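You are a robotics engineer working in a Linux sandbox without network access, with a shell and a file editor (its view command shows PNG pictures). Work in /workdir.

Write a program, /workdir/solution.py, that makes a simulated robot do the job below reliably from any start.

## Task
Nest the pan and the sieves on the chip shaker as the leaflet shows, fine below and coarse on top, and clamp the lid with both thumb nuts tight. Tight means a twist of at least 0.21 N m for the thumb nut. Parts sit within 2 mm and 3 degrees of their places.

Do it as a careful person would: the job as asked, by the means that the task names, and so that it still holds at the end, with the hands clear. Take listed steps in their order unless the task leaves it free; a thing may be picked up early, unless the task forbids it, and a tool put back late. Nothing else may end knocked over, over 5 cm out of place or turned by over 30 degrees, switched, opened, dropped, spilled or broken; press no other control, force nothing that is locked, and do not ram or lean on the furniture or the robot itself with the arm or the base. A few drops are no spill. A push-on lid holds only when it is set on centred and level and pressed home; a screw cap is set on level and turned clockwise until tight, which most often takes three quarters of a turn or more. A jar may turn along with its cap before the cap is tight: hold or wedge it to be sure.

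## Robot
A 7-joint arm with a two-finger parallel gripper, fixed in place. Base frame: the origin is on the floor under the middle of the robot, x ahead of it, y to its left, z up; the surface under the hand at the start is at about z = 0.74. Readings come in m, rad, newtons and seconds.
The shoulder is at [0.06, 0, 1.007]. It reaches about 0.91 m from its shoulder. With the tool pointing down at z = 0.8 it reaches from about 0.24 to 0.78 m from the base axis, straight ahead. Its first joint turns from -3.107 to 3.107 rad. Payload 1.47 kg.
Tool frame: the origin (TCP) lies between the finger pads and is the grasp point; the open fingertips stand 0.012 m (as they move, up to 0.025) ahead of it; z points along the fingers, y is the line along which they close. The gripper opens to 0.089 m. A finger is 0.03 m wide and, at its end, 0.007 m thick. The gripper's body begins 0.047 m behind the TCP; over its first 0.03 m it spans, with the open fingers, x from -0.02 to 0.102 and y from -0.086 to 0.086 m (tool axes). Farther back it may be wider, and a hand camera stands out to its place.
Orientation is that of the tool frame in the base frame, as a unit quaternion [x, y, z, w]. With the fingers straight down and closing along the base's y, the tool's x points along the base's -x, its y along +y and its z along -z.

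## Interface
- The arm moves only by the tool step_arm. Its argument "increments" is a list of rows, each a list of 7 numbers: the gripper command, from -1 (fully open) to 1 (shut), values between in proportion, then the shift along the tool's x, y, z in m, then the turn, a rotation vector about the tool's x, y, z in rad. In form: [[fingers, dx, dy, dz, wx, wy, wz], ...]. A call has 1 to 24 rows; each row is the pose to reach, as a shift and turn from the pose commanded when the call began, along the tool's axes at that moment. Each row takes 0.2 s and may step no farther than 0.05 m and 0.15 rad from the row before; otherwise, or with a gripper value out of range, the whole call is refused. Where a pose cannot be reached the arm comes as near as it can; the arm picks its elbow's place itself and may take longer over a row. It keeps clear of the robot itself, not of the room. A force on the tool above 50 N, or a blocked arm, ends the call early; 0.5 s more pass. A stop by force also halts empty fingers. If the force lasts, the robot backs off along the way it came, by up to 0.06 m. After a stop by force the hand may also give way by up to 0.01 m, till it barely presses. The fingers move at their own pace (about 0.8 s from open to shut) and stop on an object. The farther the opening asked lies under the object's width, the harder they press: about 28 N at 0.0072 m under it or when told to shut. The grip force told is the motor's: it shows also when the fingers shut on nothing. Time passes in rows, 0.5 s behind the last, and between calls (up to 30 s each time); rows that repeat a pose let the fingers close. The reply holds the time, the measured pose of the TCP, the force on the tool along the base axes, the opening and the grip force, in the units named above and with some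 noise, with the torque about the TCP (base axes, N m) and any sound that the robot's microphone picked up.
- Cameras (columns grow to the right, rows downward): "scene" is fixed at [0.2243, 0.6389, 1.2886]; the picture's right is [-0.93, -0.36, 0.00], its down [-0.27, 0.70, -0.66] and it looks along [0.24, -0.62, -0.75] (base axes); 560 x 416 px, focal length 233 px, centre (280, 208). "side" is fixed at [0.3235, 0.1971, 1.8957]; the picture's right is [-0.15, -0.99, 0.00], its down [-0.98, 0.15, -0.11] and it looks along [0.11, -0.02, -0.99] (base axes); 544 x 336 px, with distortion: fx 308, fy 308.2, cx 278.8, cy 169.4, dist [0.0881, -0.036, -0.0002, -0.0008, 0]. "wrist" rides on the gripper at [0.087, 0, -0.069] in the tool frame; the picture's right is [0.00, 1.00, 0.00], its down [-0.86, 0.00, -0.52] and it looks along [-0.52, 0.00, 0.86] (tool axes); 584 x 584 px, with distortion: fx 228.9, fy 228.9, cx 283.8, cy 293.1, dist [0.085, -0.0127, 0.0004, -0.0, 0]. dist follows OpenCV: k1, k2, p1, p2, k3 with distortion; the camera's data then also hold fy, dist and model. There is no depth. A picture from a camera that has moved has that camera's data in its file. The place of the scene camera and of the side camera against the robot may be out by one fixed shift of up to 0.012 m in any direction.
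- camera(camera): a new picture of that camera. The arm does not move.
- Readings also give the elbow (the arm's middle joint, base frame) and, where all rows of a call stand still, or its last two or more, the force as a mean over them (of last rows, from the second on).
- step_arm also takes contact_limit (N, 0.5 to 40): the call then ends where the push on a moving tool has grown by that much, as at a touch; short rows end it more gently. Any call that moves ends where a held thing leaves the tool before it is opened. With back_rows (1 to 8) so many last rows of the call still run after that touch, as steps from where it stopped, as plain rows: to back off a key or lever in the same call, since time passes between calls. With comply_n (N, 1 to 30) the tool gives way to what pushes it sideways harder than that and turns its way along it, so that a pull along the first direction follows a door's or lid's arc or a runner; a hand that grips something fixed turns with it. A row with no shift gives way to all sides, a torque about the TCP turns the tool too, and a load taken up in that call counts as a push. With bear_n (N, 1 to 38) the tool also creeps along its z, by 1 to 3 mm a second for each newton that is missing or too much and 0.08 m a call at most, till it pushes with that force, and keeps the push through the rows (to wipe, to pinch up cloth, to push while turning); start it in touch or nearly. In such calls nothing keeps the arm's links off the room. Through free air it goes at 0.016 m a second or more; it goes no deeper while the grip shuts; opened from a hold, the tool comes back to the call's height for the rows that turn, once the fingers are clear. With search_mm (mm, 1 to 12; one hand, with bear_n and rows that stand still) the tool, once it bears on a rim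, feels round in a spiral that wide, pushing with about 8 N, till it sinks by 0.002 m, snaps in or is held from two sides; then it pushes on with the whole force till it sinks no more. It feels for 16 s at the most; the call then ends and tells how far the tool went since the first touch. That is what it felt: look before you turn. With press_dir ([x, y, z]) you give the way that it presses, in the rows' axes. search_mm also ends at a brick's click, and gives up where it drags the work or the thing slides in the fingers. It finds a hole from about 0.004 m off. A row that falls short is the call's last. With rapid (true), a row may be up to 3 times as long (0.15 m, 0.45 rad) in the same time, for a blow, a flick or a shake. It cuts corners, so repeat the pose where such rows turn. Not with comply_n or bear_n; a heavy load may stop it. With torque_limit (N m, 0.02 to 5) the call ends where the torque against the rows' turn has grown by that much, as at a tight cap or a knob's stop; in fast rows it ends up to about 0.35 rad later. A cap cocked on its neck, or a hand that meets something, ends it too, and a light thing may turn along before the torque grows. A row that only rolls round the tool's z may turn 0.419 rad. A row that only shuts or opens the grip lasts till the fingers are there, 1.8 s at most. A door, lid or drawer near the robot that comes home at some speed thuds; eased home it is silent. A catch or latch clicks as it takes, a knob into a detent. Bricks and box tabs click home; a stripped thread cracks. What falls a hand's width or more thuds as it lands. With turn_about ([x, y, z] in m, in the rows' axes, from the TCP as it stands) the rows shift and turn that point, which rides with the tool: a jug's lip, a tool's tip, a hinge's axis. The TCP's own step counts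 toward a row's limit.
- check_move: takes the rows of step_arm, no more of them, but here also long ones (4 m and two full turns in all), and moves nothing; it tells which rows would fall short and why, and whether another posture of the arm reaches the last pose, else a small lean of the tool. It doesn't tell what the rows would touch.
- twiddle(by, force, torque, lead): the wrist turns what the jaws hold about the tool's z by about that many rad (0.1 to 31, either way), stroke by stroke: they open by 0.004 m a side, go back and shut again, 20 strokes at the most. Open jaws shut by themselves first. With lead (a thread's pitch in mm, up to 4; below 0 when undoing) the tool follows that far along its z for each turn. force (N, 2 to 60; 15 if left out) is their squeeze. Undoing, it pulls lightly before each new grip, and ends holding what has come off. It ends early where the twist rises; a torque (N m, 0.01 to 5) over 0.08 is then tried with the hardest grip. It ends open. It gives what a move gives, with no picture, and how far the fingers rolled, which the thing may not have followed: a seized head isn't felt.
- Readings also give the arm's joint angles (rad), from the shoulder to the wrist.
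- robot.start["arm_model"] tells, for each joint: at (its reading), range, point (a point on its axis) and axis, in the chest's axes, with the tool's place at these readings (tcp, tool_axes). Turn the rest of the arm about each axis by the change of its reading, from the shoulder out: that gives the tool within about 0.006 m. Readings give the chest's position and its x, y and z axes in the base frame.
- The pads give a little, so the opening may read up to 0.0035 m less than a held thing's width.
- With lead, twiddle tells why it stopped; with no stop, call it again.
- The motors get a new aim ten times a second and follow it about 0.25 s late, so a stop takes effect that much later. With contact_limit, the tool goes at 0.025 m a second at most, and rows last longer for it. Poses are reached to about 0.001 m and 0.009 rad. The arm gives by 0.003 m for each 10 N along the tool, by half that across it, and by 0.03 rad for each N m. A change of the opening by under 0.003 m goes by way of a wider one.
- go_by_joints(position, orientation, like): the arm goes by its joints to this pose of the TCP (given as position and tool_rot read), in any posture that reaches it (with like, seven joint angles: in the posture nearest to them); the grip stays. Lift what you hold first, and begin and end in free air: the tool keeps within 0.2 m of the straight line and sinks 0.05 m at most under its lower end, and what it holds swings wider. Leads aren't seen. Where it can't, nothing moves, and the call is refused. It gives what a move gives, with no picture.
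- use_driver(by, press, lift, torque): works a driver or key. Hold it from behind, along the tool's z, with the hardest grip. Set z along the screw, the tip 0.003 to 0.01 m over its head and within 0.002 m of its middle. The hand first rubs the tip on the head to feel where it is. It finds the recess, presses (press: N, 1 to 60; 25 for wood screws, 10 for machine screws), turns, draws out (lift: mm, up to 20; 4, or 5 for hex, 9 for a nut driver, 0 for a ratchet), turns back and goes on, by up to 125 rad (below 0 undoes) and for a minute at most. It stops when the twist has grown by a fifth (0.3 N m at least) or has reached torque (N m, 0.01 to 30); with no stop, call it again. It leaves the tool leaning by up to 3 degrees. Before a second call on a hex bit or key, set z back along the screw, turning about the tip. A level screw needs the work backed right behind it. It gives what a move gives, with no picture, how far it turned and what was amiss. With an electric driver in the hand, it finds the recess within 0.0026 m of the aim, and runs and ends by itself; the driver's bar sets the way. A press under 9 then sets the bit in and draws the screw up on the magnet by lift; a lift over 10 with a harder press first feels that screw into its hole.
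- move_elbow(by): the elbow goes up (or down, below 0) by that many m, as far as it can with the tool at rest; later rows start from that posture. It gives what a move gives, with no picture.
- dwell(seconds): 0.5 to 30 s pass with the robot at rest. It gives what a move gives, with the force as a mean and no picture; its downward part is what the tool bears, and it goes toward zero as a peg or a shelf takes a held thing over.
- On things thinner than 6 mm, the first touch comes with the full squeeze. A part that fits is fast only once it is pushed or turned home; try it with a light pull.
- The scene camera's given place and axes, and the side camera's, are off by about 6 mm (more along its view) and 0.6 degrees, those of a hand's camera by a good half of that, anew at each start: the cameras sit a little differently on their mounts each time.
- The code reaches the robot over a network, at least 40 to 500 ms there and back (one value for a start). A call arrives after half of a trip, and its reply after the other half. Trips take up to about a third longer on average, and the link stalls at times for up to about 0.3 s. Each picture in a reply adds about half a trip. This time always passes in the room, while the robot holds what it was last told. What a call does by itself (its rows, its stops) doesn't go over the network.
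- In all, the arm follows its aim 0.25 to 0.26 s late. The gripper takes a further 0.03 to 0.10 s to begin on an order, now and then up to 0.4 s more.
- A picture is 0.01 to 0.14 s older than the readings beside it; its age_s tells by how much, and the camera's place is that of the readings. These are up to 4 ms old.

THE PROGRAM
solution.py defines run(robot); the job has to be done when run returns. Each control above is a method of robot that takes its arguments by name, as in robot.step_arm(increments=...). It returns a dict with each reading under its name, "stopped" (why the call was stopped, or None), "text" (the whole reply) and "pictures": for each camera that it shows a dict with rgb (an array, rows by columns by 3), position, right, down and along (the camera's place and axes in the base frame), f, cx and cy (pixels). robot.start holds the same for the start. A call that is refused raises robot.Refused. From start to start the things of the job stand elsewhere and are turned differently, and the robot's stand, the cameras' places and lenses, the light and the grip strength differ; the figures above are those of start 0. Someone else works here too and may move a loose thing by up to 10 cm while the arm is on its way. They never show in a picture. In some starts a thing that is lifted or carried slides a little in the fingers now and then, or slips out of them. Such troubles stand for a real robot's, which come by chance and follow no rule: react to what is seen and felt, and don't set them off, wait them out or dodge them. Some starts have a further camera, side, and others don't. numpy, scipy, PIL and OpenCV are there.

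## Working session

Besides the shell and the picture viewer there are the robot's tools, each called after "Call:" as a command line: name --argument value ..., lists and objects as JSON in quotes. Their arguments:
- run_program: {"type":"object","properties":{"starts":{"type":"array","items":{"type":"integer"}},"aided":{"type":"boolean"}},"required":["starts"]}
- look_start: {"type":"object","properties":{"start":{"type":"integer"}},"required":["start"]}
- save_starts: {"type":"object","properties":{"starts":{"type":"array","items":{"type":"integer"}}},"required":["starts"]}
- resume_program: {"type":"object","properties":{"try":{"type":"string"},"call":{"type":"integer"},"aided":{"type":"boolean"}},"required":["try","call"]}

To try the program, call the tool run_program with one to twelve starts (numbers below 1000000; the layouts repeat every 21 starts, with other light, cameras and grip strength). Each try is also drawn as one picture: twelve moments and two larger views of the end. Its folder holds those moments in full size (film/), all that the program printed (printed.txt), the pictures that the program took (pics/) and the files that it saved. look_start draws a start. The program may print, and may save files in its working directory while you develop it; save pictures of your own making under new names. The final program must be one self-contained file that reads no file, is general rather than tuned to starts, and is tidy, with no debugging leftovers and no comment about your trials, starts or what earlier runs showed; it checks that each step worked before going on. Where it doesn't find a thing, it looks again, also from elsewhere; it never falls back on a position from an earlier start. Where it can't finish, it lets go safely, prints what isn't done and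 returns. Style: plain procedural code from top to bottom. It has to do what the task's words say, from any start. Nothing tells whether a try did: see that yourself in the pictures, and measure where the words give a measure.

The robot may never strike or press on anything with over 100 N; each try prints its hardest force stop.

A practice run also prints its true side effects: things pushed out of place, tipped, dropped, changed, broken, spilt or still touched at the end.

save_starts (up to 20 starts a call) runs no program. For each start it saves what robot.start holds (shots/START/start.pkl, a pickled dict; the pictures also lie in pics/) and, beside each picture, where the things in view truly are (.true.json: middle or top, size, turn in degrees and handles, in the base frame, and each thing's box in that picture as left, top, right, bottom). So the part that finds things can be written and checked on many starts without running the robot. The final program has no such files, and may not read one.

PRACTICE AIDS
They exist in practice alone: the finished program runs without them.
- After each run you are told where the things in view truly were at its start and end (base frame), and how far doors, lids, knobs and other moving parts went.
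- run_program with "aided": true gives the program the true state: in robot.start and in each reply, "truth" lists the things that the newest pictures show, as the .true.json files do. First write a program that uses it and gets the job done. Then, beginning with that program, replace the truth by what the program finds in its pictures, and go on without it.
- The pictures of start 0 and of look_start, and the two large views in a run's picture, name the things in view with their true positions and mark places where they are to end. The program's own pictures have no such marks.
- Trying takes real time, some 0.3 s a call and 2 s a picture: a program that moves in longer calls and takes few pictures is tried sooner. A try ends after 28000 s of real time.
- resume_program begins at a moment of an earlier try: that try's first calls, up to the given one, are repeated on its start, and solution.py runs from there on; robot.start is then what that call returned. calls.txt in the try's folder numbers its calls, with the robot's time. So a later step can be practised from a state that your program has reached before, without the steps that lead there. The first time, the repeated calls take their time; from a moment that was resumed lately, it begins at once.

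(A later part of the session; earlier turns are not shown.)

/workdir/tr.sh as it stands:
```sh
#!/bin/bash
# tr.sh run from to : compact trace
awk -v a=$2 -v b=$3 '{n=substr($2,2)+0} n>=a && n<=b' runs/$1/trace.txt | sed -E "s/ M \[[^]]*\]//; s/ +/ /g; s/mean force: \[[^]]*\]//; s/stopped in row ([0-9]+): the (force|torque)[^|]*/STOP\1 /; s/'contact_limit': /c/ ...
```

Call:
run_program --starts '[72,73,74,75,76,77,78,79,80,81,82,83]'

```text
start 72: the program ran to its end; ended at 772 s after 457 calls; force stops 0; side effects: none; picture: runs/032_start72/film.png
truly, at the start (base frame, m): chip shaker middle [0.559, 0.118, 0.844], turned -147.0 degrees; catch pan middle [0.729, -0.154, 0.761], turned -92.0 degrees; fine sieve middle [0.675, 0.348, 0.761], turned -130.0 degrees; medium sieve middle [0.628, -0.392, 0.761], turned 177.0 degrees; coarse sieve middle [0.781, 0.061, 0.761], turned -35.0 degrees; clamp lid middle [0.486, 0.31, 0.755], turned 0.0 degrees; thumb nut middle [0.579, -0.193, 0.748], turned 38.0 degrees; thumb nut middle [0.557, -0.092, 0.748], turned -33.0 degrees
truly, at the end (base frame, m): chip shaker middle [0.559, 0.118, 0.844], turned -147.0 degrees; catch pan middle [0.56, 0.118, 0.807], turned -75.0 degrees; fine sieve middle [0.559, 0.117, 0.841], turned -144.0 degrees; medium sieve middle [0.559, 0.117, 0.875], turned -115.0 degrees; coarse sieve middle [0.56, 0.117, 0.909], turned -74.0 degrees; clamp lid middle [0.56, 0.118, 0.945], turned -146.0 degrees; thumb nut middle [0.499, 0.078, 0.944], turned 117.0 degrees; thumb nut middle [0.62, 0.157, 0.944], turned -137.0 degrees
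Done: the stack is nested and both nuts are tight.
end t 771.2 views 75 cpu 62

start 73: the program ran to its end; ended at 903 s after 454 calls; force stops 0; side effects: none; picture: runs/032_start73/film.png
truly, at the start (base frame, m): chip shaker middle [0.678, -0.11, 0.844], turned -13.0 degrees; catch pan middle [0.711, -0.284, 0.761], turned 63.0 degrees; fine sieve middle [0.7, 0.247, 0.761], turned -70.0 degrees; medium sieve middle [0.662, -0.5, 0.761], turned -75.0 degrees; coarse sieve middle [0.7, 0.101, 0.761], turned 5.0 degrees; clamp lid middle [0.484, 0.269, 0.755], turned 119.0 degrees; thumb nut middle [0.519, -0.32, 0.748], turned 40.0 degrees; thumb nut middle [0.42, -0.241, 0.748], turned 120.0 degrees
truly, at the end (base frame, m): chip shaker middle [0.678, -0.11, 0.844], turned -13.0 degrees; catch pan middle [0.679, -0.11, 0.807], turned 5.0 degrees; fine sieve middle [0.68, -0.111, 0.841], turned -113.0 degrees; medium sieve middle [0.679, -0.11, 0.875], turned 13.0 degrees; coarse sieve middle [0.679, -0.11, 0.909], turned -23.0 degrees; clamp lid middle [0.679, -0.109, 0.945], turned 167.0 degrees; thumb nut middle [0.749, -0.126, 0.944], turned 92.0 degrees; thumb nut middle [0.608, -0.094, 0.944], turned -125.0 degrees; leaflet middle [0.944, -0.087, 0.873], turned -94.0 degrees
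Done: the stack is nested and both nuts are tight.
end t 901.7 views 62 cpu 46

start 74: the program ran to its end; ended at 891 s after 434 calls; force stops 0; side effects: none; picture: runs/032_start74/film.png
truly, at the start (base frame, m): chip shaker middle [0.645, -0.186, 0.844], turned 9.0 degrees; catch pan middle [0.721, -0.445, 0.761], turned -167.0 degrees; fine sieve middle [0.542, -0.03, 0.761], turned 174.0 degrees; medium sieve middle [0.431, -0.527, 0.761], turned 149.0 degrees; coarse sieve middle [0.761, 0.026, 0.761], turned 171.0 degrees; clamp lid middle [0.374, -0.09, 0.755], turned -2.0 degrees; thumb nut middle [0.451, -0.383, 0.748], turned -152.0 degrees; thumb nut middle [0.605, -0.435, 0.748], turned -4.0 degrees
truly, at the end (base frame, m): chip shaker middle [0.645, -0.186, 0.844], turned 9.0 degrees; catch pan middle [0.645, -0.186, 0.807], turned -18.0 degrees; fine sieve middle [0.645, -0.186, 0.841], turned 170.0 degrees; medium sieve middle [0.645, -0.186, 0.875], turned -172.0 degrees; coarse sieve middle [0.645, -0.186, 0.909], turned 148.0 degrees; clamp lid middle [0.645, -0.186, 0.945], turned 8.0 degrees; thumb nut middle [0.574, -0.197, 0.944], turned -49.0 degrees; thumb nut middle [0.716, -0.176, 0.944], turned 75.0 degrees; leaflet middle [0.946, -0.196, 0.873], turned -86.0 degrees
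Done: the stack is nested and both nuts are tight.
end t 890.6 views 65 cpu 54

start 75: the program ran to its end; ended at 761 s after 428 calls; force stops 0; side effects: none; picture: runs/032_start75/film.png
truly, at the start (base frame, m): chip shaker middle [0.552, -0.223, 0.844], turned -170.0 degrees; catch pan middle [0.804, -0.38, 0.761], turned -112.0 degrees; fine sieve middle [0.678, 0.267, 0.761], turned -38.0 degrees; medium sieve middle [0.5, -0.41, 0.761], turned -15.0 degrees; coarse sieve middle [0.732, 0.063, 0.761], turned -17.0 degrees; clamp lid middle [0.484, 0.049, 0.755], turned -23.0 degrees; thumb nut middle [0.701, -0.304, 0.748], turned -42.0 degrees; thumb nut middle [0.576, -0.51, 0.748], turned 31.0 degrees
truly, at the end (base frame, m): chip shaker middle [0.552, -0.223, 0.844], turned -170.0 degrees; catch pan middle [0.553, -0.223, 0.807], turned 20.0 degrees; fine sieve middle [0.552, -0.223, 0.841], turned -72.0 degrees; medium sieve middle [0.552, -0.223, 0.875], turned -10.0 degrees; coarse sieve middle [0.552, -0.223, 0.909], turned -54.0 degrees; clamp lid middle [0.551, -0.223, 0.945], turned -170.0 degrees; thumb nut middle [0.623, -0.211, 0.944], turned 18.0 degrees; thumb nut middle [0.481, -0.235, 0.944], turned 120.0 degrees
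Done: the stack is nested and both nuts are tight.
end t 760.0 views 64 cpu 46

start 76: the program ran to its end; ended at 655 s after 395 calls; force stops 0; side effects: none; picture: runs/032_start76/film.png
truly, at the start (base frame, m): chip shaker middle [0.498, 0.013, 0.844], turned -161.0 degrees; catch pan middle [0.726, 0.075, 0.761], turned -178.0 degrees; fine sieve middle [0.496, 0.406, 0.761], turned -74.0 degrees; medium sieve middle [0.403, -0.204, 0.761], turned -141.0 degrees; coarse sieve middle [0.721, 0.383, 0.761], turned -45.0 degrees; clamp lid middle [0.49, 0.23, 0.755], turned -82.0 degrees; thumb nut middle [0.652, -0.044, 0.748], turned 53.0 degrees; thumb nut middle [0.583, -0.294, 0.748], turned -142.0 degrees
truly, at the end (base frame, m): chip shaker middle [0.498, 0.013, 0.844], turned -161.0 degrees; catch pan middle [0.498, 0.013, 0.807], turned 170.0 degrees; fine sieve middle [0.498, 0.013, 0.841], turned -115.0 degrees; medium sieve middle [0.498, 0.012, 0.875], turned -92.0 degrees; coarse sieve middle [0.498, 0.012, 0.909], turned -147.0 degrees; clamp lid middle [0.497, 0.012, 0.945], turned -162.0 degrees; thumb nut middle [0.566, 0.036, 0.944], turned 122.0 degrees; thumb nut middle [0.43, -0.01, 0.944], turned -34.0 degrees
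Done: the stack is nested and both nuts are tight.
end t 654.8 views 62 cpu 44

start 77: the program ran to its end; ended at 865 s after 499 calls; force stops 0; side effects: none; picture: runs/032_start77/film.png
truly, at the start (base frame, m): chip shaker middle [0.45, 0.078, 0.844], turned 102.0 degrees; catch pan middle [0.665, -0.079, 0.761], turned 2.0 degrees; fine sieve middle [0.725, 0.38, 0.761], turned 19.0 degrees; medium sieve middle [0.679, -0.265, 0.761], turned 159.0 degrees; coarse sieve middle [0.75, 0.102, 0.761], turned 27.0 degrees; clamp lid middle [0.496, 0.325, 0.755], turned -66.0 degrees; thumb nut middle [0.419, -0.139, 0.748], turned 14.0 degrees; thumb nut middle [0.567, -0.125, 0.748], turned 82.0 degrees
truly, at the end (base frame, m): chip shaker middle [0.45, 0.078, 0.844], turned 102.0 degrees; catch pan middle [0.449, 0.078, 0.807], turned -89.0 degrees; fine sieve middle [0.45, 0.078, 0.841], turned 1.0 degrees; medium sieve middle [0.45, 0.078, 0.875], turned 144.0 degrees; coarse sieve middle [0.45, 0.077, 0.909], turned 39.0 degrees; clamp lid middle [0.451, 0.077, 0.945], turned -78.0 degrees; thumb nut middle [0.464, 0.007, 0.944], turned 117.0 degrees; thumb nut middle [0.435, 0.148, 0.944], turned 31.0 degrees
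Done: the stack is nested and both nuts are tight.
end t 864.8 views 84 cpu 62

start 78: the program ran to its end; ended at 987 s after 500 calls; force stops 0; side effects: none; picture: runs/032_start78/film.png
truly, at the start (base frame, m): chip shaker middle [0.663, -0.147, 0.844], turned 13.0 degrees; catch pan middle [0.67, -0.407, 0.761], turned -5.0 degrees; fine sieve middle [0.647, 0.218, 0.761], turned 4.0 degrees; medium sieve middle [0.434, -0.34, 0.761], turned 102.0 degrees; coarse sieve middle [0.628, 0.043, 0.761], turned 92.0 degrees; clamp lid middle [0.439, 0.112, 0.755], turned -32.0 degrees; thumb nut middle [0.47, -0.105, 0.748], turned 8.0 degrees; thumb nut middle [0.573, -0.279, 0.748], turned -119.0 degrees
truly, at the end (base frame, m): chip shaker middle [0.663, -0.147, 0.844], turned 13.0 degrees; catch pan middle [0.663, -0.147, 0.807], turned 17.0 degrees; fine sieve middle [0.663, -0.147, 0.841], turned -25.0 degrees; medium sieve middle [0.663, -0.148, 0.875], turned 145.0 degrees; coarse sieve middle [0.663, -0.148, 0.909], turned 76.0 degrees; clamp lid middle [0.663, -0.147, 0.945], turned -167.0 degrees; thumb nut middle [0.592, -0.162, 0.944], turned 50.0 degrees; thumb nut middle [0.733, -0.131, 0.944], turned -126.0 degrees; leaflet middle [0.939, -0.114, 0.873], turned -88.0 degrees
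Done: the stack is nested and both nuts are tight.
end t 986.5 views 75 cpu 57

start 79: the program ran to its end; ended at 732 s after 422 calls; force stops 0; side effects: none; picture: runs/032_start79/film.png
truly, at the start (base frame, m): chip shaker middle [0.692, 0.001, 0.844], turned -46.0 degrees; catch pan middle [0.437, 0.006, 0.761], turned 154.0 degrees; fine sieve middle [0.698, 0.354, 0.761], turned 60.0 degrees; medium sieve middle [0.46, -0.289, 0.761], turned 81.0 degrees; coarse sieve middle [0.624, 0.202, 0.761], turned -17.0 degrees; clamp lid middle [0.458, 0.326, 0.755], turned 99.0 degrees; thumb nut middle [0.494, -0.131, 0.748], turned 109.0 degrees; thumb nut middle [0.646, -0.255, 0.748], turned -18.0 degrees
truly, at the end (base frame, m): chip shaker middle [0.692, 0.001, 0.844], turned -46.0 degrees; catch pan middle [0.692, 0.001, 0.807], turned 92.0 degrees; fine sieve middle [0.692, 0.001, 0.841], turned 59.0 degrees; medium sieve middle [0.692, 0.001, 0.875], turned 110.0 degrees; coarse sieve middle [0.693, 0.001, 0.909], turned -47.0 degrees; clamp lid middle [0.693, 0.002, 0.945], turned 134.0 degrees; thumb nut middle [0.642, 0.053, 0.944], turned -141.0 degrees; thumb nut middle [0.742, -0.051, 0.944], turned 67.0 degrees; leaflet middle [0.954, -0.026, 0.873], turned -89.0 degrees
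Done: the stack is nested and both nuts are tight.
end t 731.5 views 62 cpu 44

start 80: the program ran to its end; ended at 741 s after 455 calls; force stops 0; side effects: none; picture: runs/032_start80/film.png
truly, at the start (base frame, m): chip shaker middle [0.567, 0.084, 0.844], turned -86.0 degrees; catch pan middle [0.402, 0.113, 0.761], turned -148.0 degrees; fine sieve middle [0.782, 0.342, 0.761], turned 23.0 degrees; medium sieve middle [0.636, -0.295, 0.761], turned -146.0 degrees; coarse sieve middle [0.726, 0.111, 0.761], turned -66.0 degrees; clamp lid middle [0.463, 0.299, 0.755], turned 17.0 degrees; thumb nut middle [0.702, -0.064, 0.748], turned -18.0 degrees; thumb nut middle [0.486, -0.185, 0.748], turned -66.0 degrees
truly, at the end (base frame, m): chip shaker middle [0.567, 0.084, 0.844], turned -86.0 degrees; catch pan middle [0.567, 0.083, 0.807], turned -53.0 degrees; fine sieve middle [0.567, 0.083, 0.841], turned 9.0 degrees; medium sieve middle [0.567, 0.084, 0.875], turned -80.0 degrees; coarse sieve middle [0.567, 0.084, 0.909], turned -48.0 degrees; clamp lid middle [0.568, 0.084, 0.945], turned -86.0 degrees; thumb nut middle [0.572, 0.012, 0.944], turned 101.0 degrees; thumb nut middle [0.562, 0.156, 0.944], turned 53.0 degrees; leaflet middle [0.925, 0.03, 0.873], turned -91.0 degrees
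Done: the stack is nested and both nuts are tight.
end t 741.0 views 78 cpu 58

start 81: the program ran to its end; ended at 533 s after 326 calls; force stops 0; side effects: sv nut1 on the floor; picture: runs/032_start81/film.png
truly, at the start (base frame, m): chip shaker middle [0.471, -0.222, 0.844], turned 6.0 degrees; catch pan middle [0.66, -0.457, 0.761], turned -135.0 degrees; fine sieve middle [0.59, 0.138, 0.761], turned -24.0 degrees; medium sieve middle [0.455, -0.599, 0.761], turned -135.0 degrees; coarse sieve middle [0.66, -0.015, 0.761], turned -88.0 degrees; clamp lid middle [0.388, 0.017, 0.755], turned 31.0 degrees; thumb nut middle [0.664, -0.178, 0.748], turned 20.0 degrees; thumb nut middle [0.621, -0.322, 0.748], turned -22.0 degrees
truly, at the end (base frame, m): chip shaker middle [0.471, -0.218, 0.844], turned 8.0 degrees; catch pan middle [0.471, -0.218, 0.807], turned -7.0 degrees; fine sieve middle [0.47, -0.218, 0.841], turned -46.0 degrees; medium sieve middle [0.469, -0.217, 0.875], turned -114.0 degrees; coarse sieve middle [0.469, -0.216, 0.909], turned -112.0 degrees; clamp lid middle [0.475, -0.184, 0.945], turned -20.0 degrees; thumb nut middle [0.543, -0.208, 0.944], turned 159.0 degrees; thumb nut middle [-2.599, 1.333, 0.015], turned -8.0 degrees
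Stopped: the nut is not to be seen. Not done: fitting the nut, clamping the lid.
end t 532.9 views 89 cpu 64

start 82: the program ran to its end; ended at 805 s after 482 calls; force stops 0; side effects: none; picture: runs/032_start82/film.png
truly, at the start (base frame, m): chip shaker middle [0.495, -0.055, 0.844], turned -168.0 degrees; catch pan middle [0.767, -0.336, 0.761], turned 162.0 degrees; fine sieve middle [0.688, 0.122, 0.761], turned 135.0 degrees; medium sieve middle [0.431, -0.471, 0.761], turned 114.0 degrees; coarse sieve middle [0.7, -0.1, 0.761], turned -111.0 degrees; clamp lid middle [0.495, 0.184, 0.755], turned -63.0 degrees; thumb nut middle [0.541, -0.451, 0.748], turned -60.0 degrees; thumb nut middle [0.559, -0.291, 0.748], turned 147.0 degrees
truly, at the end (base frame, m): chip shaker middle [0.495, -0.055, 0.844], turned -168.0 degrees; catch pan middle [0.496, -0.056, 0.807], turned 118.0 degrees; fine sieve middle [0.495, -0.055, 0.841], turned 114.0 degrees; medium sieve middle [0.495, -0.055, 0.875], turned 170.0 degrees; coarse sieve middle [0.495, -0.055, 0.909], turned -114.0 degrees; clamp lid middle [0.496, -0.054, 0.945], turned -168.0 degrees; thumb nut middle [0.425, -0.071, 0.944], turned 47.0 degrees; thumb nut middle [0.566, -0.04, 0.944], turned -127.0 degrees
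Done: the stack is nested and both nuts are tight.
end t 805.3 views 74 cpu 49

start 83: the program ran to its end; ended at 908 s after 477 calls; force stops 0; side effects: none; picture: runs/032_start83/film.png
truly, at the start (base frame, m): chip shaker middle [0.571, 0.042, 0.844], turned -13.0 degrees; catch pan middle [0.661, -0.213, 0.761], turned 137.0 degrees; fine sieve middle [0.556, 0.241, 0.761], turned -101.0 degrees; medium sieve middle [0.42, -0.18, 0.761], turned 104.0 degrees; coarse sieve middle [0.665, 0.382, 0.761], turned 160.0 degrees; clamp lid middle [0.351, 0.32, 0.755], turned -83.0 degrees; thumb nut middle [0.737, 0.111, 0.748], turned -169.0 degrees; thumb nut middle [0.421, 0.122, 0.748], turned 178.0 degrees
truly, at the end (base frame, m): chip shaker middle [0.571, 0.042, 0.844], turned -13.0 degrees; catch pan middle [0.571, 0.042, 0.807], turned 159.0 degrees; fine sieve middle [0.571, 0.042, 0.841], turned 163.0 degrees; medium sieve middle [0.571, 0.042, 0.875], turned 140.0 degrees; coarse sieve middle [0.571, 0.042, 0.909], turned 103.0 degrees; clamp lid middle [0.571, 0.043, 0.945], turned -13.0 degrees; thumb nut middle [0.641, 0.025, 0.944], turned -87.0 degrees; thumb nut middle [0.501, 0.059, 0.944], turned -170.0 degrees; leaflet middle [0.897, -0.003, 0.873], turned -88.0 degrees
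Done: the stack is nested and both nuts are tight.
end t 907.2 views 83 cpu 69
```

```bash
cd /workdir; r=032_start81; grep -n -E "> (fit_part|start_nut|run_down|survey|set_aside|insert)|! |< (stack|run_down|start_nut) |heard|left the" runs/$r/trace.txt | sed -E "s/ M \[[^]]*\]//; s/ +/ /g" | cut -c1-170 | tail -42
```

```text
291: 212.7 #132 > start_nut [5]
310: 230.6 #142 < start_nut = <0.5421 -0.2147 0.9412 y-95.1 t0.0>
312: 230.6 #142 > run_down [<0.5421 -0.2147 0.9412 y-95.1 t0.0>]
391: 337.1 #197 < run_down = <0.5421 -0.2147 0.9344 y-96.5 t0.0>
392: 337.1 #197 > fit_part [6]
412: 349.9 #206 ! grasp Lost()
413: 349.9 #206 ! fetch Lost()
414: 349.9 #206 ! fit_part Lost()
418: 354.1 #208 > fit_part [6]
444: 374.5 #219 ! grasp Lost()
445: 374.5 #219 ! fetch Lost()
446: 374.5 #219 ! fit_part Lost()
449: 376.9 #220 > fit_part [6]
476: 398.6 #233 > start_nut [6]
496: 416.5 #241 > survey [[shaker]]
497: 419.8 #242 go_b 0 <0.3304 -0.4203 1.1180 y-57.6 t20.1 v> e [0.3, 0.3, -0.3] F [0.4, 0.8, 0.4] g 0.0 heard: thud
498: 419.8 #242 ! survey Lost()
499: 419.8 #242 ! shaker_stays Lost()
500: 419.8 #242 ! bring Lost()
501: 419.8 #242 ! start_nut Lost()
502: 419.8 #242 ! fit_part Lost()
505: 421.2 #243 > fit_part [6]
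537: 444.8 #259 step 8 <0.2959 -0.4097 1.0274 y-61.1 t60.1 v> e [0.4, 2.6, -0.9] F [0.0, 1.6, 0.4] g 0.0 heard: thud
538: 444.8 #259 ! grasp Lost()
539: 444.8 #259 ! fetch Lost()
540: 444.8 #259 ! fit_part Lost()
543: 446.4 #260 > fit_part [6]
576: 469.7 #276 > start_nut [6]
596: 484.4 #284 > survey [[shaker]]
609: 493.8 #291 go_b 0 <0.3290 0.4221 1.1185 y57.7 t19.8 v> e [-1.1, 1.3, 0.2] F [-1.2, 0.2, 0.4] g 0.0 the held thing left the tool; the commanded pose i heard: thud, th
610: 493.8 #291 ! survey Lost()
611: 493.8 #291 ! shaker_stays Lost()
612: 493.8 #291 ! bring Lost()
613: 493.8 #291 ! start_nut Lost()
614: 493.8 #291 ! fit_part Lost()
616: 495.4 #292 step 2 <0.3291 0.4221 1.1186 y57.7 t19.8 v> e [-0.1, 0.0, 0.2] F [-0.5, 0.4, 0.1] g 0.0479 mean force: [0.05, -0.14, 0.16] | heard: thud
617: 495.4 #292 > fit_part [6]
625: 496.9 #294 > survey [[nut]]
661: 532.9 #326 ! survey Failed('the nut is not to be seen')
662: 532.9 #326 ! locate Failed('the nut is not to be seen')
663: 532.9 #326 ! fetch Failed('the nut is not to be seen')
664: 532.9 #326 ! fit_part Failed('the nut is not to be seen')
```

View /workdir/runs/032_start81/film.png

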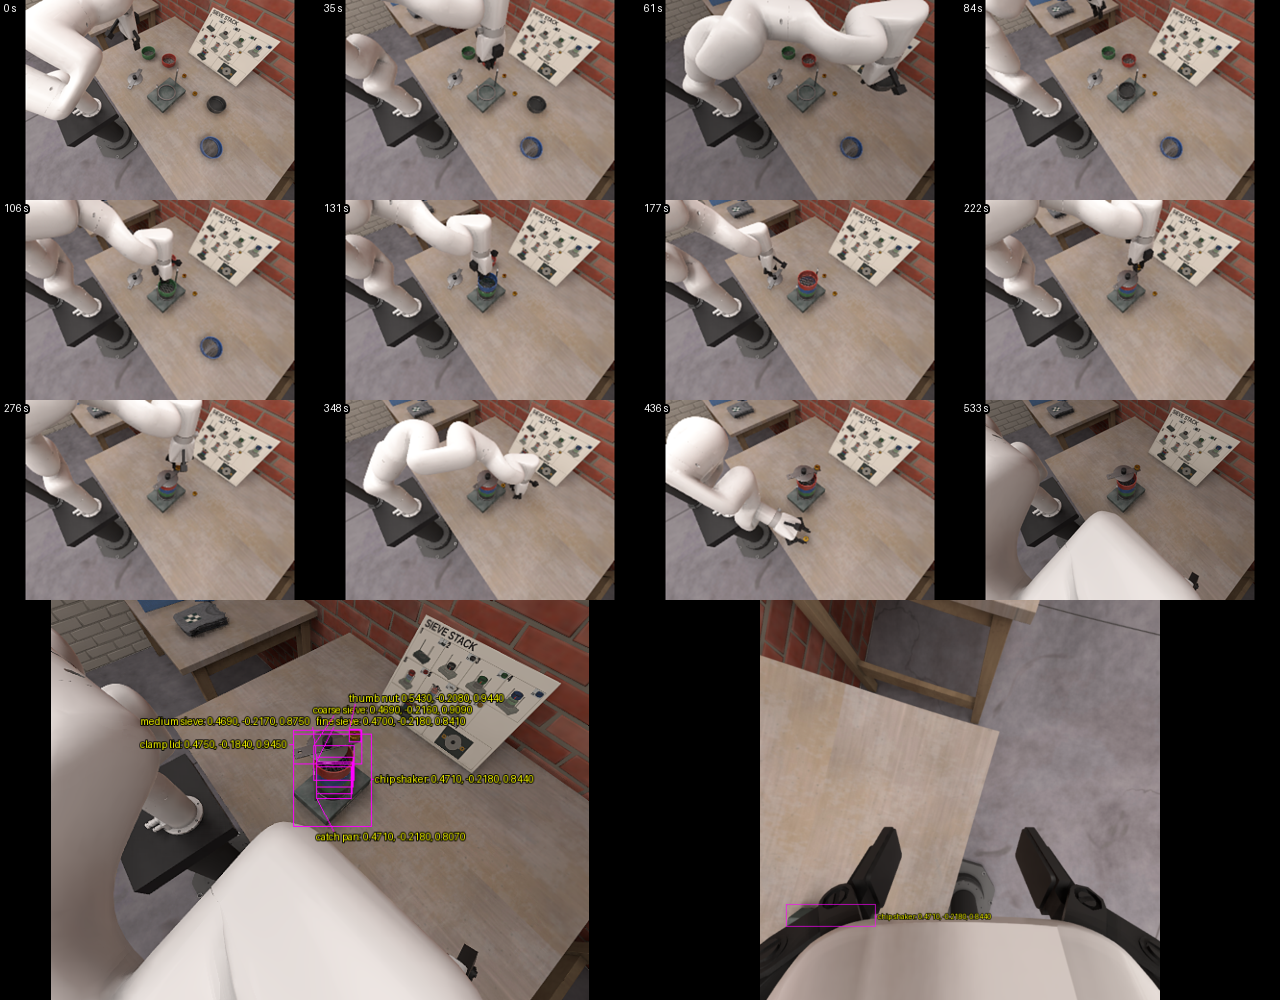

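```bash
cd /workdir; ./tr.sh 032_start81 197 241 175 | grep -v -E "choose_grip|> fetch|> locate|! f|< locate|^ *[0-9.]+ #[0-9]+ look" | sed -E 's/\[nut, <[^>]*>, <[^>]*>\]//' | head -64
```

```text
 337.1 #197 step 2 <.5432 -.2158 .9650 y-96.8 t0.0 v> e [1.1, -1.1, 1.3] F [0.8, 0.8, -0.6] g .0446 
 337.1 #197 < run_down = <.5421 -.2147 .9344 y-96.5 t0.0>
 337.1 #197 > fit_part [6]
 337.1 #197 < plan  = way(<.6213 -.3226 .7671 y-34.3 t0.0 v> c0.023)
 338.6 #198 step 4 <.5438 -.2145 1.0296 y-96.8 t0.0 v> e [0.7, 1.4, 1.3] F [-0.4, 0.0, -0.8] g .0446 
 340.8 #199 go_b 0 <.6216 -.3229 1.0281 y-34.3 t0.2 v> e [0.3, -0.3, -0.2] F [0.3, -0.5, -0.6] g .0446 
 340.8 #200 < note_parts = [[nut, <.6215 -.3229 .7383 y-2.7 t0.0>]]
 340.8 #200 < plan  = way(<.6215 -.3229 .7671 y-32.7 t0.0 v> c0.023)
 340.8 #200 > grasp [nut, <.6215 -.3229 .7383 y-2.7 t0.0>, way(<.6215 -.3229 .7671 y-32.7 t0.0 v> c0.023)]
 342.4 #201 step 2 <.6216 -.3225 1.0281 y-34.4 t0.1 v> e [0.3, 0.1, -0.2] F [0.1, 1.2, 0.5] g .0484 
 344.6 #202 step 8 <.6213 -.3227 .8205 y-32.8 t0.2 v> e [-0.2, 0.2, -1.6] F [0.9, -0.9, -0.5] g .0484 
 344.6 #203 < best_fit = [<.6208 -.3225 .7383 y-3.8 t0.0>, .8030]
 345.9 #204 step 2 <.6216 -.3227 .8015 y-33.8 t0.1 v> e [0.8, -0.2, -0.6] F [-0.2, -0.6, -0.2] g .0484 
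 348.3 #205 step 9 {c4} <.6207 -.3220 .7673 y-33.8 t0.1 v> e [-0.1, 0.5, 0.2] F [0.5, -0.2, 0.1] g .0484 
 349.9 #206 step 2 <.6207 -.3221 .7675 y-33.8 t0.1 v> e [-0.1, 0.4, 0.4] F [-0.5, -0.7, -0.8] g .0001 
 349.9 #206 ! grasp Lost()
 349.9 #206 > get_clear [nut]
 351.5 #207 step 2 <.6207 -.3220 .7675 y-33.8 t0.1 v> e [-0.1, 0.5, 0.4] F [-0.1, -0.4, -0.8] g .0478 
 354.1 #208 step 10 <.6202 -.3229 1.0293 y-33.8 t0.2 v> e [-0.6, -0.4, 1.0] F [0.5, 0.8, 0.4] g .0478 
 354.1 #208 > fit_part [6]
 354.1 #208 < plan  = way(<.6215 -.3229 .7671 y-32.7 t0.0 v> c0.023)
 354.1 #209 < note_parts = [[nut, <.6029 -.2297 .7543 y-178.2 t0.0 v>]]
 354.1 #209 < plan  = way(<.6047 -.2290 .7704 y-158.2 t17.2 v> c0.005)
 360.6 #210 go_b 0 <.6046 -.2294 1.0286 y-158.3 t17.0 v> e [-0.1, -0.4, 0.3] F [0.2, 0.3, 0.6] g .0478 
 360.6 #211 < note_parts = [[nut, <.6054 -.2316 .7543 y172.9 t0.0 v>]]
 363.5 #212 step 8 <.6032 -.2280 .8414 y-158.3 t17.0 v> e [-1.5, 1.0, 1.0] F [0.5, 0.1, -0.1] g .0478 
 363.5 #213 < note_parts = [[nut, <.6044 -.2314 .7383 y-7.0 t0.0>]]
 363.5 #213 < plan  = way(<.6055 -.2309 .7696 y-157.0 t11.5 v> c0.004)
 363.5 #213 > grasp [nut, <.6044 -.2314 .7383 y-7.0 t0.0>, way(<.6055 -.2309 .7696 y-157.0 t11.5 v> c0.004)]
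 368.1 #214 step 8 <.6047 -.2295 1.0280 y-158.3 t16.9 v> e [1.6, -1.5, -0.3] F [-0.7, -0.3, -0.4] g .0478 
 369.1 #215 go_b 0 <.6060 -.2304 1.0282 y-157.2 t11.8 v> e [0.5, 0.5, -0.1] F [0.7, 0.5, -0.1] g .0478 
 371.3 #216 step 8 <.6053 -.2310 .8240 y-157.2 t11.5 v> e [-0.2, -0.1, -0.6] F [-0.1, 0.0, 0.2] g .0478 
 371.3 #217 < best_fit = [<.6044 -.2316 .7383 y-25.6 t0.0>, .7617]
 372.9 #218 step 4 <.6061 -.2310 .8049 y-175.4 t11.9 v> e [0.5, 0.5, 0.3] F [1.5, -0.2, -0.3] g .0478 
 374.5 #219 step 9 {c4} <.6064 -.2316 .7907 y-175.4 t11.9 v> e [0.8, -0.1, 21.1] F [3.1, -0.7, -0.4] g .0478 STOP5 
 374.5 #219 ! grasp Lost()
 374.5 #219 > get_clear [nut]
 376.9 #220 step 9 <.6042 -.2315 1.0301 y-175.5 t11.5 v> e [-1.7, -0.0, 1.8] F [-0.2, 0.3, -0.5] g .0478 
 376.9 #220 > fit_part [6]
 376.9 #220 < plan  = way(<.6055 -.2309 .7696 y-157.0 t11.5 v> c0.004)
 379.8 #221 go_b 0 <.6055 -.2307 1.0287 y-157.0 t11.5 v> e [-0.0, 0.2, 0.4] F [-1.3, 0.4, 0.2] g .0478 
 379.8 #222 < note_parts = [[nut, <.6052 -.2317 .7383 y13.8 t0.0>]]
 382.7 #223 step 8 <.6049 -.2316 .8390 y-157.2 t11.5 v> e [-0.6, -0.7, -0.6] F [0.7, 0.0, 0.1] g .0478 
 382.7 #224 < note_parts = [[nut, <.6049 -.2316 .7383 y2.3 t0.0>]]
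 382.7 #224 < plan  = way(<.6060 -.2311 .7696 y-157.7 t11.5 v> c0.004)
 382.7 #224 > grasp [nut, <.6049 -.2316 .7383 y2.3 t0.0>, way(<.6060 -.2311 .7696 y-157.7 t11.5 v> c0.004)]
 387.4 #225 step 8 <.6048 -.2319 1.0294 y-157.2 t11.4 v> e [-0.7, -1.0, 1.1] F [-0.5, -0.7, 0.1] g .0478 
 389.6 #226 step 8 <.6062 -.2311 .8228 y-157.7 t11.7 v> e [0.2, 0.0, -1.8] F [0.3, 0.5, -0.1] g .0478 
 389.6 #227 < best_fit = [<.6045 -.2315 .7383 y2.8 t0.0>, .7565]
 390.8 #228 step 2 <.6051 -.2309 .8052 y-157.2 t11.6 v> e [-0.5, 0.1, 0.6] F [0.0, 0.7, 0.2] g .0478 
 393.2 #229 step 9 {c4} <.6044 -.2307 .7689 y-157.2 t11.6 v> e [-1.2, 0.3, -0.7] F [0.1, 0.2, -0.4] g .0478 
 394.6 #230 step 2 <.6044 -.2309 .7695 y-157.2 t11.6 v> e [-1.2, 0.1, -0.1] F [-0.1, -0.1, -1.5] g .0295 
 396.2 #231 step 5 <.6055 -.2295 .8243 y-157.2 t11.6 v> e [-0.1, 1.5, -0.3] F [-0.2, -0.5, -1.2] g .0295 
 396.2 #232 < best_fit = [<.6055 -.2292 .7935 y-149.7 t0.5>, .7839]
 396.2 #232 load [-0.006 0. .0306] axis [ .1987 0. -.9801] True
 398.6 #233 step 8 <.6067 -.2311 1.0291 y-157.6 t11.5 v> e [0.7, 0.0, 0.8] F [-0.5, -0.3, -1.1] g .0295 
 398.6 #233 > start_nut [6]
 398.6 #233 > bring [6]
 404.5 #234 go_b 0 <.3989 -.2300 1.0277 y74.9 t11.6 v> e [0.0, -0.0, -0.6] F [-0.7, -0.3, -1.3] g .0293 
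 404.5 #235 < best_fit = [<.3991 -.2309 .9952 y77.3 t2.1>, .8488]
 404.5 #235 load [-0.006 0. .0306] axis [ .1987 0. -.9801] True
 404.5 #235 < best_fit = [<.4664 -.2153 .7383 y5.3 t0.0>, .2645]
 410.0 #236 go_b 0 <.4702 -.2224 1.0487 y-137.1 t0.1 v> e [-0.3, -0.2, 0.4] F [-0.8, -0.6, -0.3] g .0293 
 410.0 #237 < best_fit = [<.4741 -.2184 1.0188 y-134.6 t8.1>, .7202]
```

```bash
cd /workdir; ls; ls src dev; wc -l src/*; cat build.sh; cat tr.sh
```

```text
__pycache__
build.sh
dev
pics
runs
shots
solution.py
src
src_bak_014
src_bak_019
src_bak_023
src_bak_028
start0
t1.py
t10.py
t11.py
t12.py
t13.py
t14.py
t15.py
t16.py
t17.py
t18.py
t19.py
t2.py
t20.py
t21.py
t22.py
t23.py
t24.py
t25.py
t26.py
t27.py
t28.py
t29.py
t3.py
t30.py
t31.py
t32.py
t33.py
t34.py
t35.py
t36.py
t37.py
t38.py
t39.py
t4.py
t40.py
t5.py
t6.py
t7.py
t8.py
t9.py
tr.sh
dev:
debug.py
ex1.py
ex10.py
ex11.py
ex12.py
ex13.py
ex14.py
ex15.py
ex16.py
ex2.py
ex3.py
ex4.py
ex5.py
ex6.py
ex7.py
ex8.py
ex9.py
lib.py
replay.py
util.py
vis0.py

src:
p1_base.py
p2_vision.py
p3_plan.py
p4_act.py
p5_setup.py
  235 src/p1_base.py
  331 src/p2_vision.py
  284 src/p3_plan.py
  507 src/p4_act.py
  110 src/p5_setup.py
 1467 total
#!/bin/bash
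cd /workdir
cat src/p*.py > solution.py
if [ "$1" != final ]; then echo -e "\n\n_best_fit_plain = best_fit" >> solution.py; cat dev/debug.py >> solution.py; [ -n "$2" ] && cat "$2" >> solution.py; fi
python3 -m py_compile solution.py && echo built
#!/bin/bash
# tr.sh run from to : compact trace
awk -v a=$2 -v b=$3 '{n=substr($2,2)+0} n>=a && n<=b' runs/$1/trace.txt | sed -E "s/ M \[[^]]*\]//; s/ +/ /g; s/mean force: \[[^]]*\]//; s/stopped in row ([0-9]+): the (force|torque)[^|]*/STOP\1 /; s/'contact_limit': /c/; s/'torque_limit': /t/; s/0\.([0-9]{4})/.\1/g" | grep -v "< best_fit.*XX" | cut -c1-${4:-190}
```

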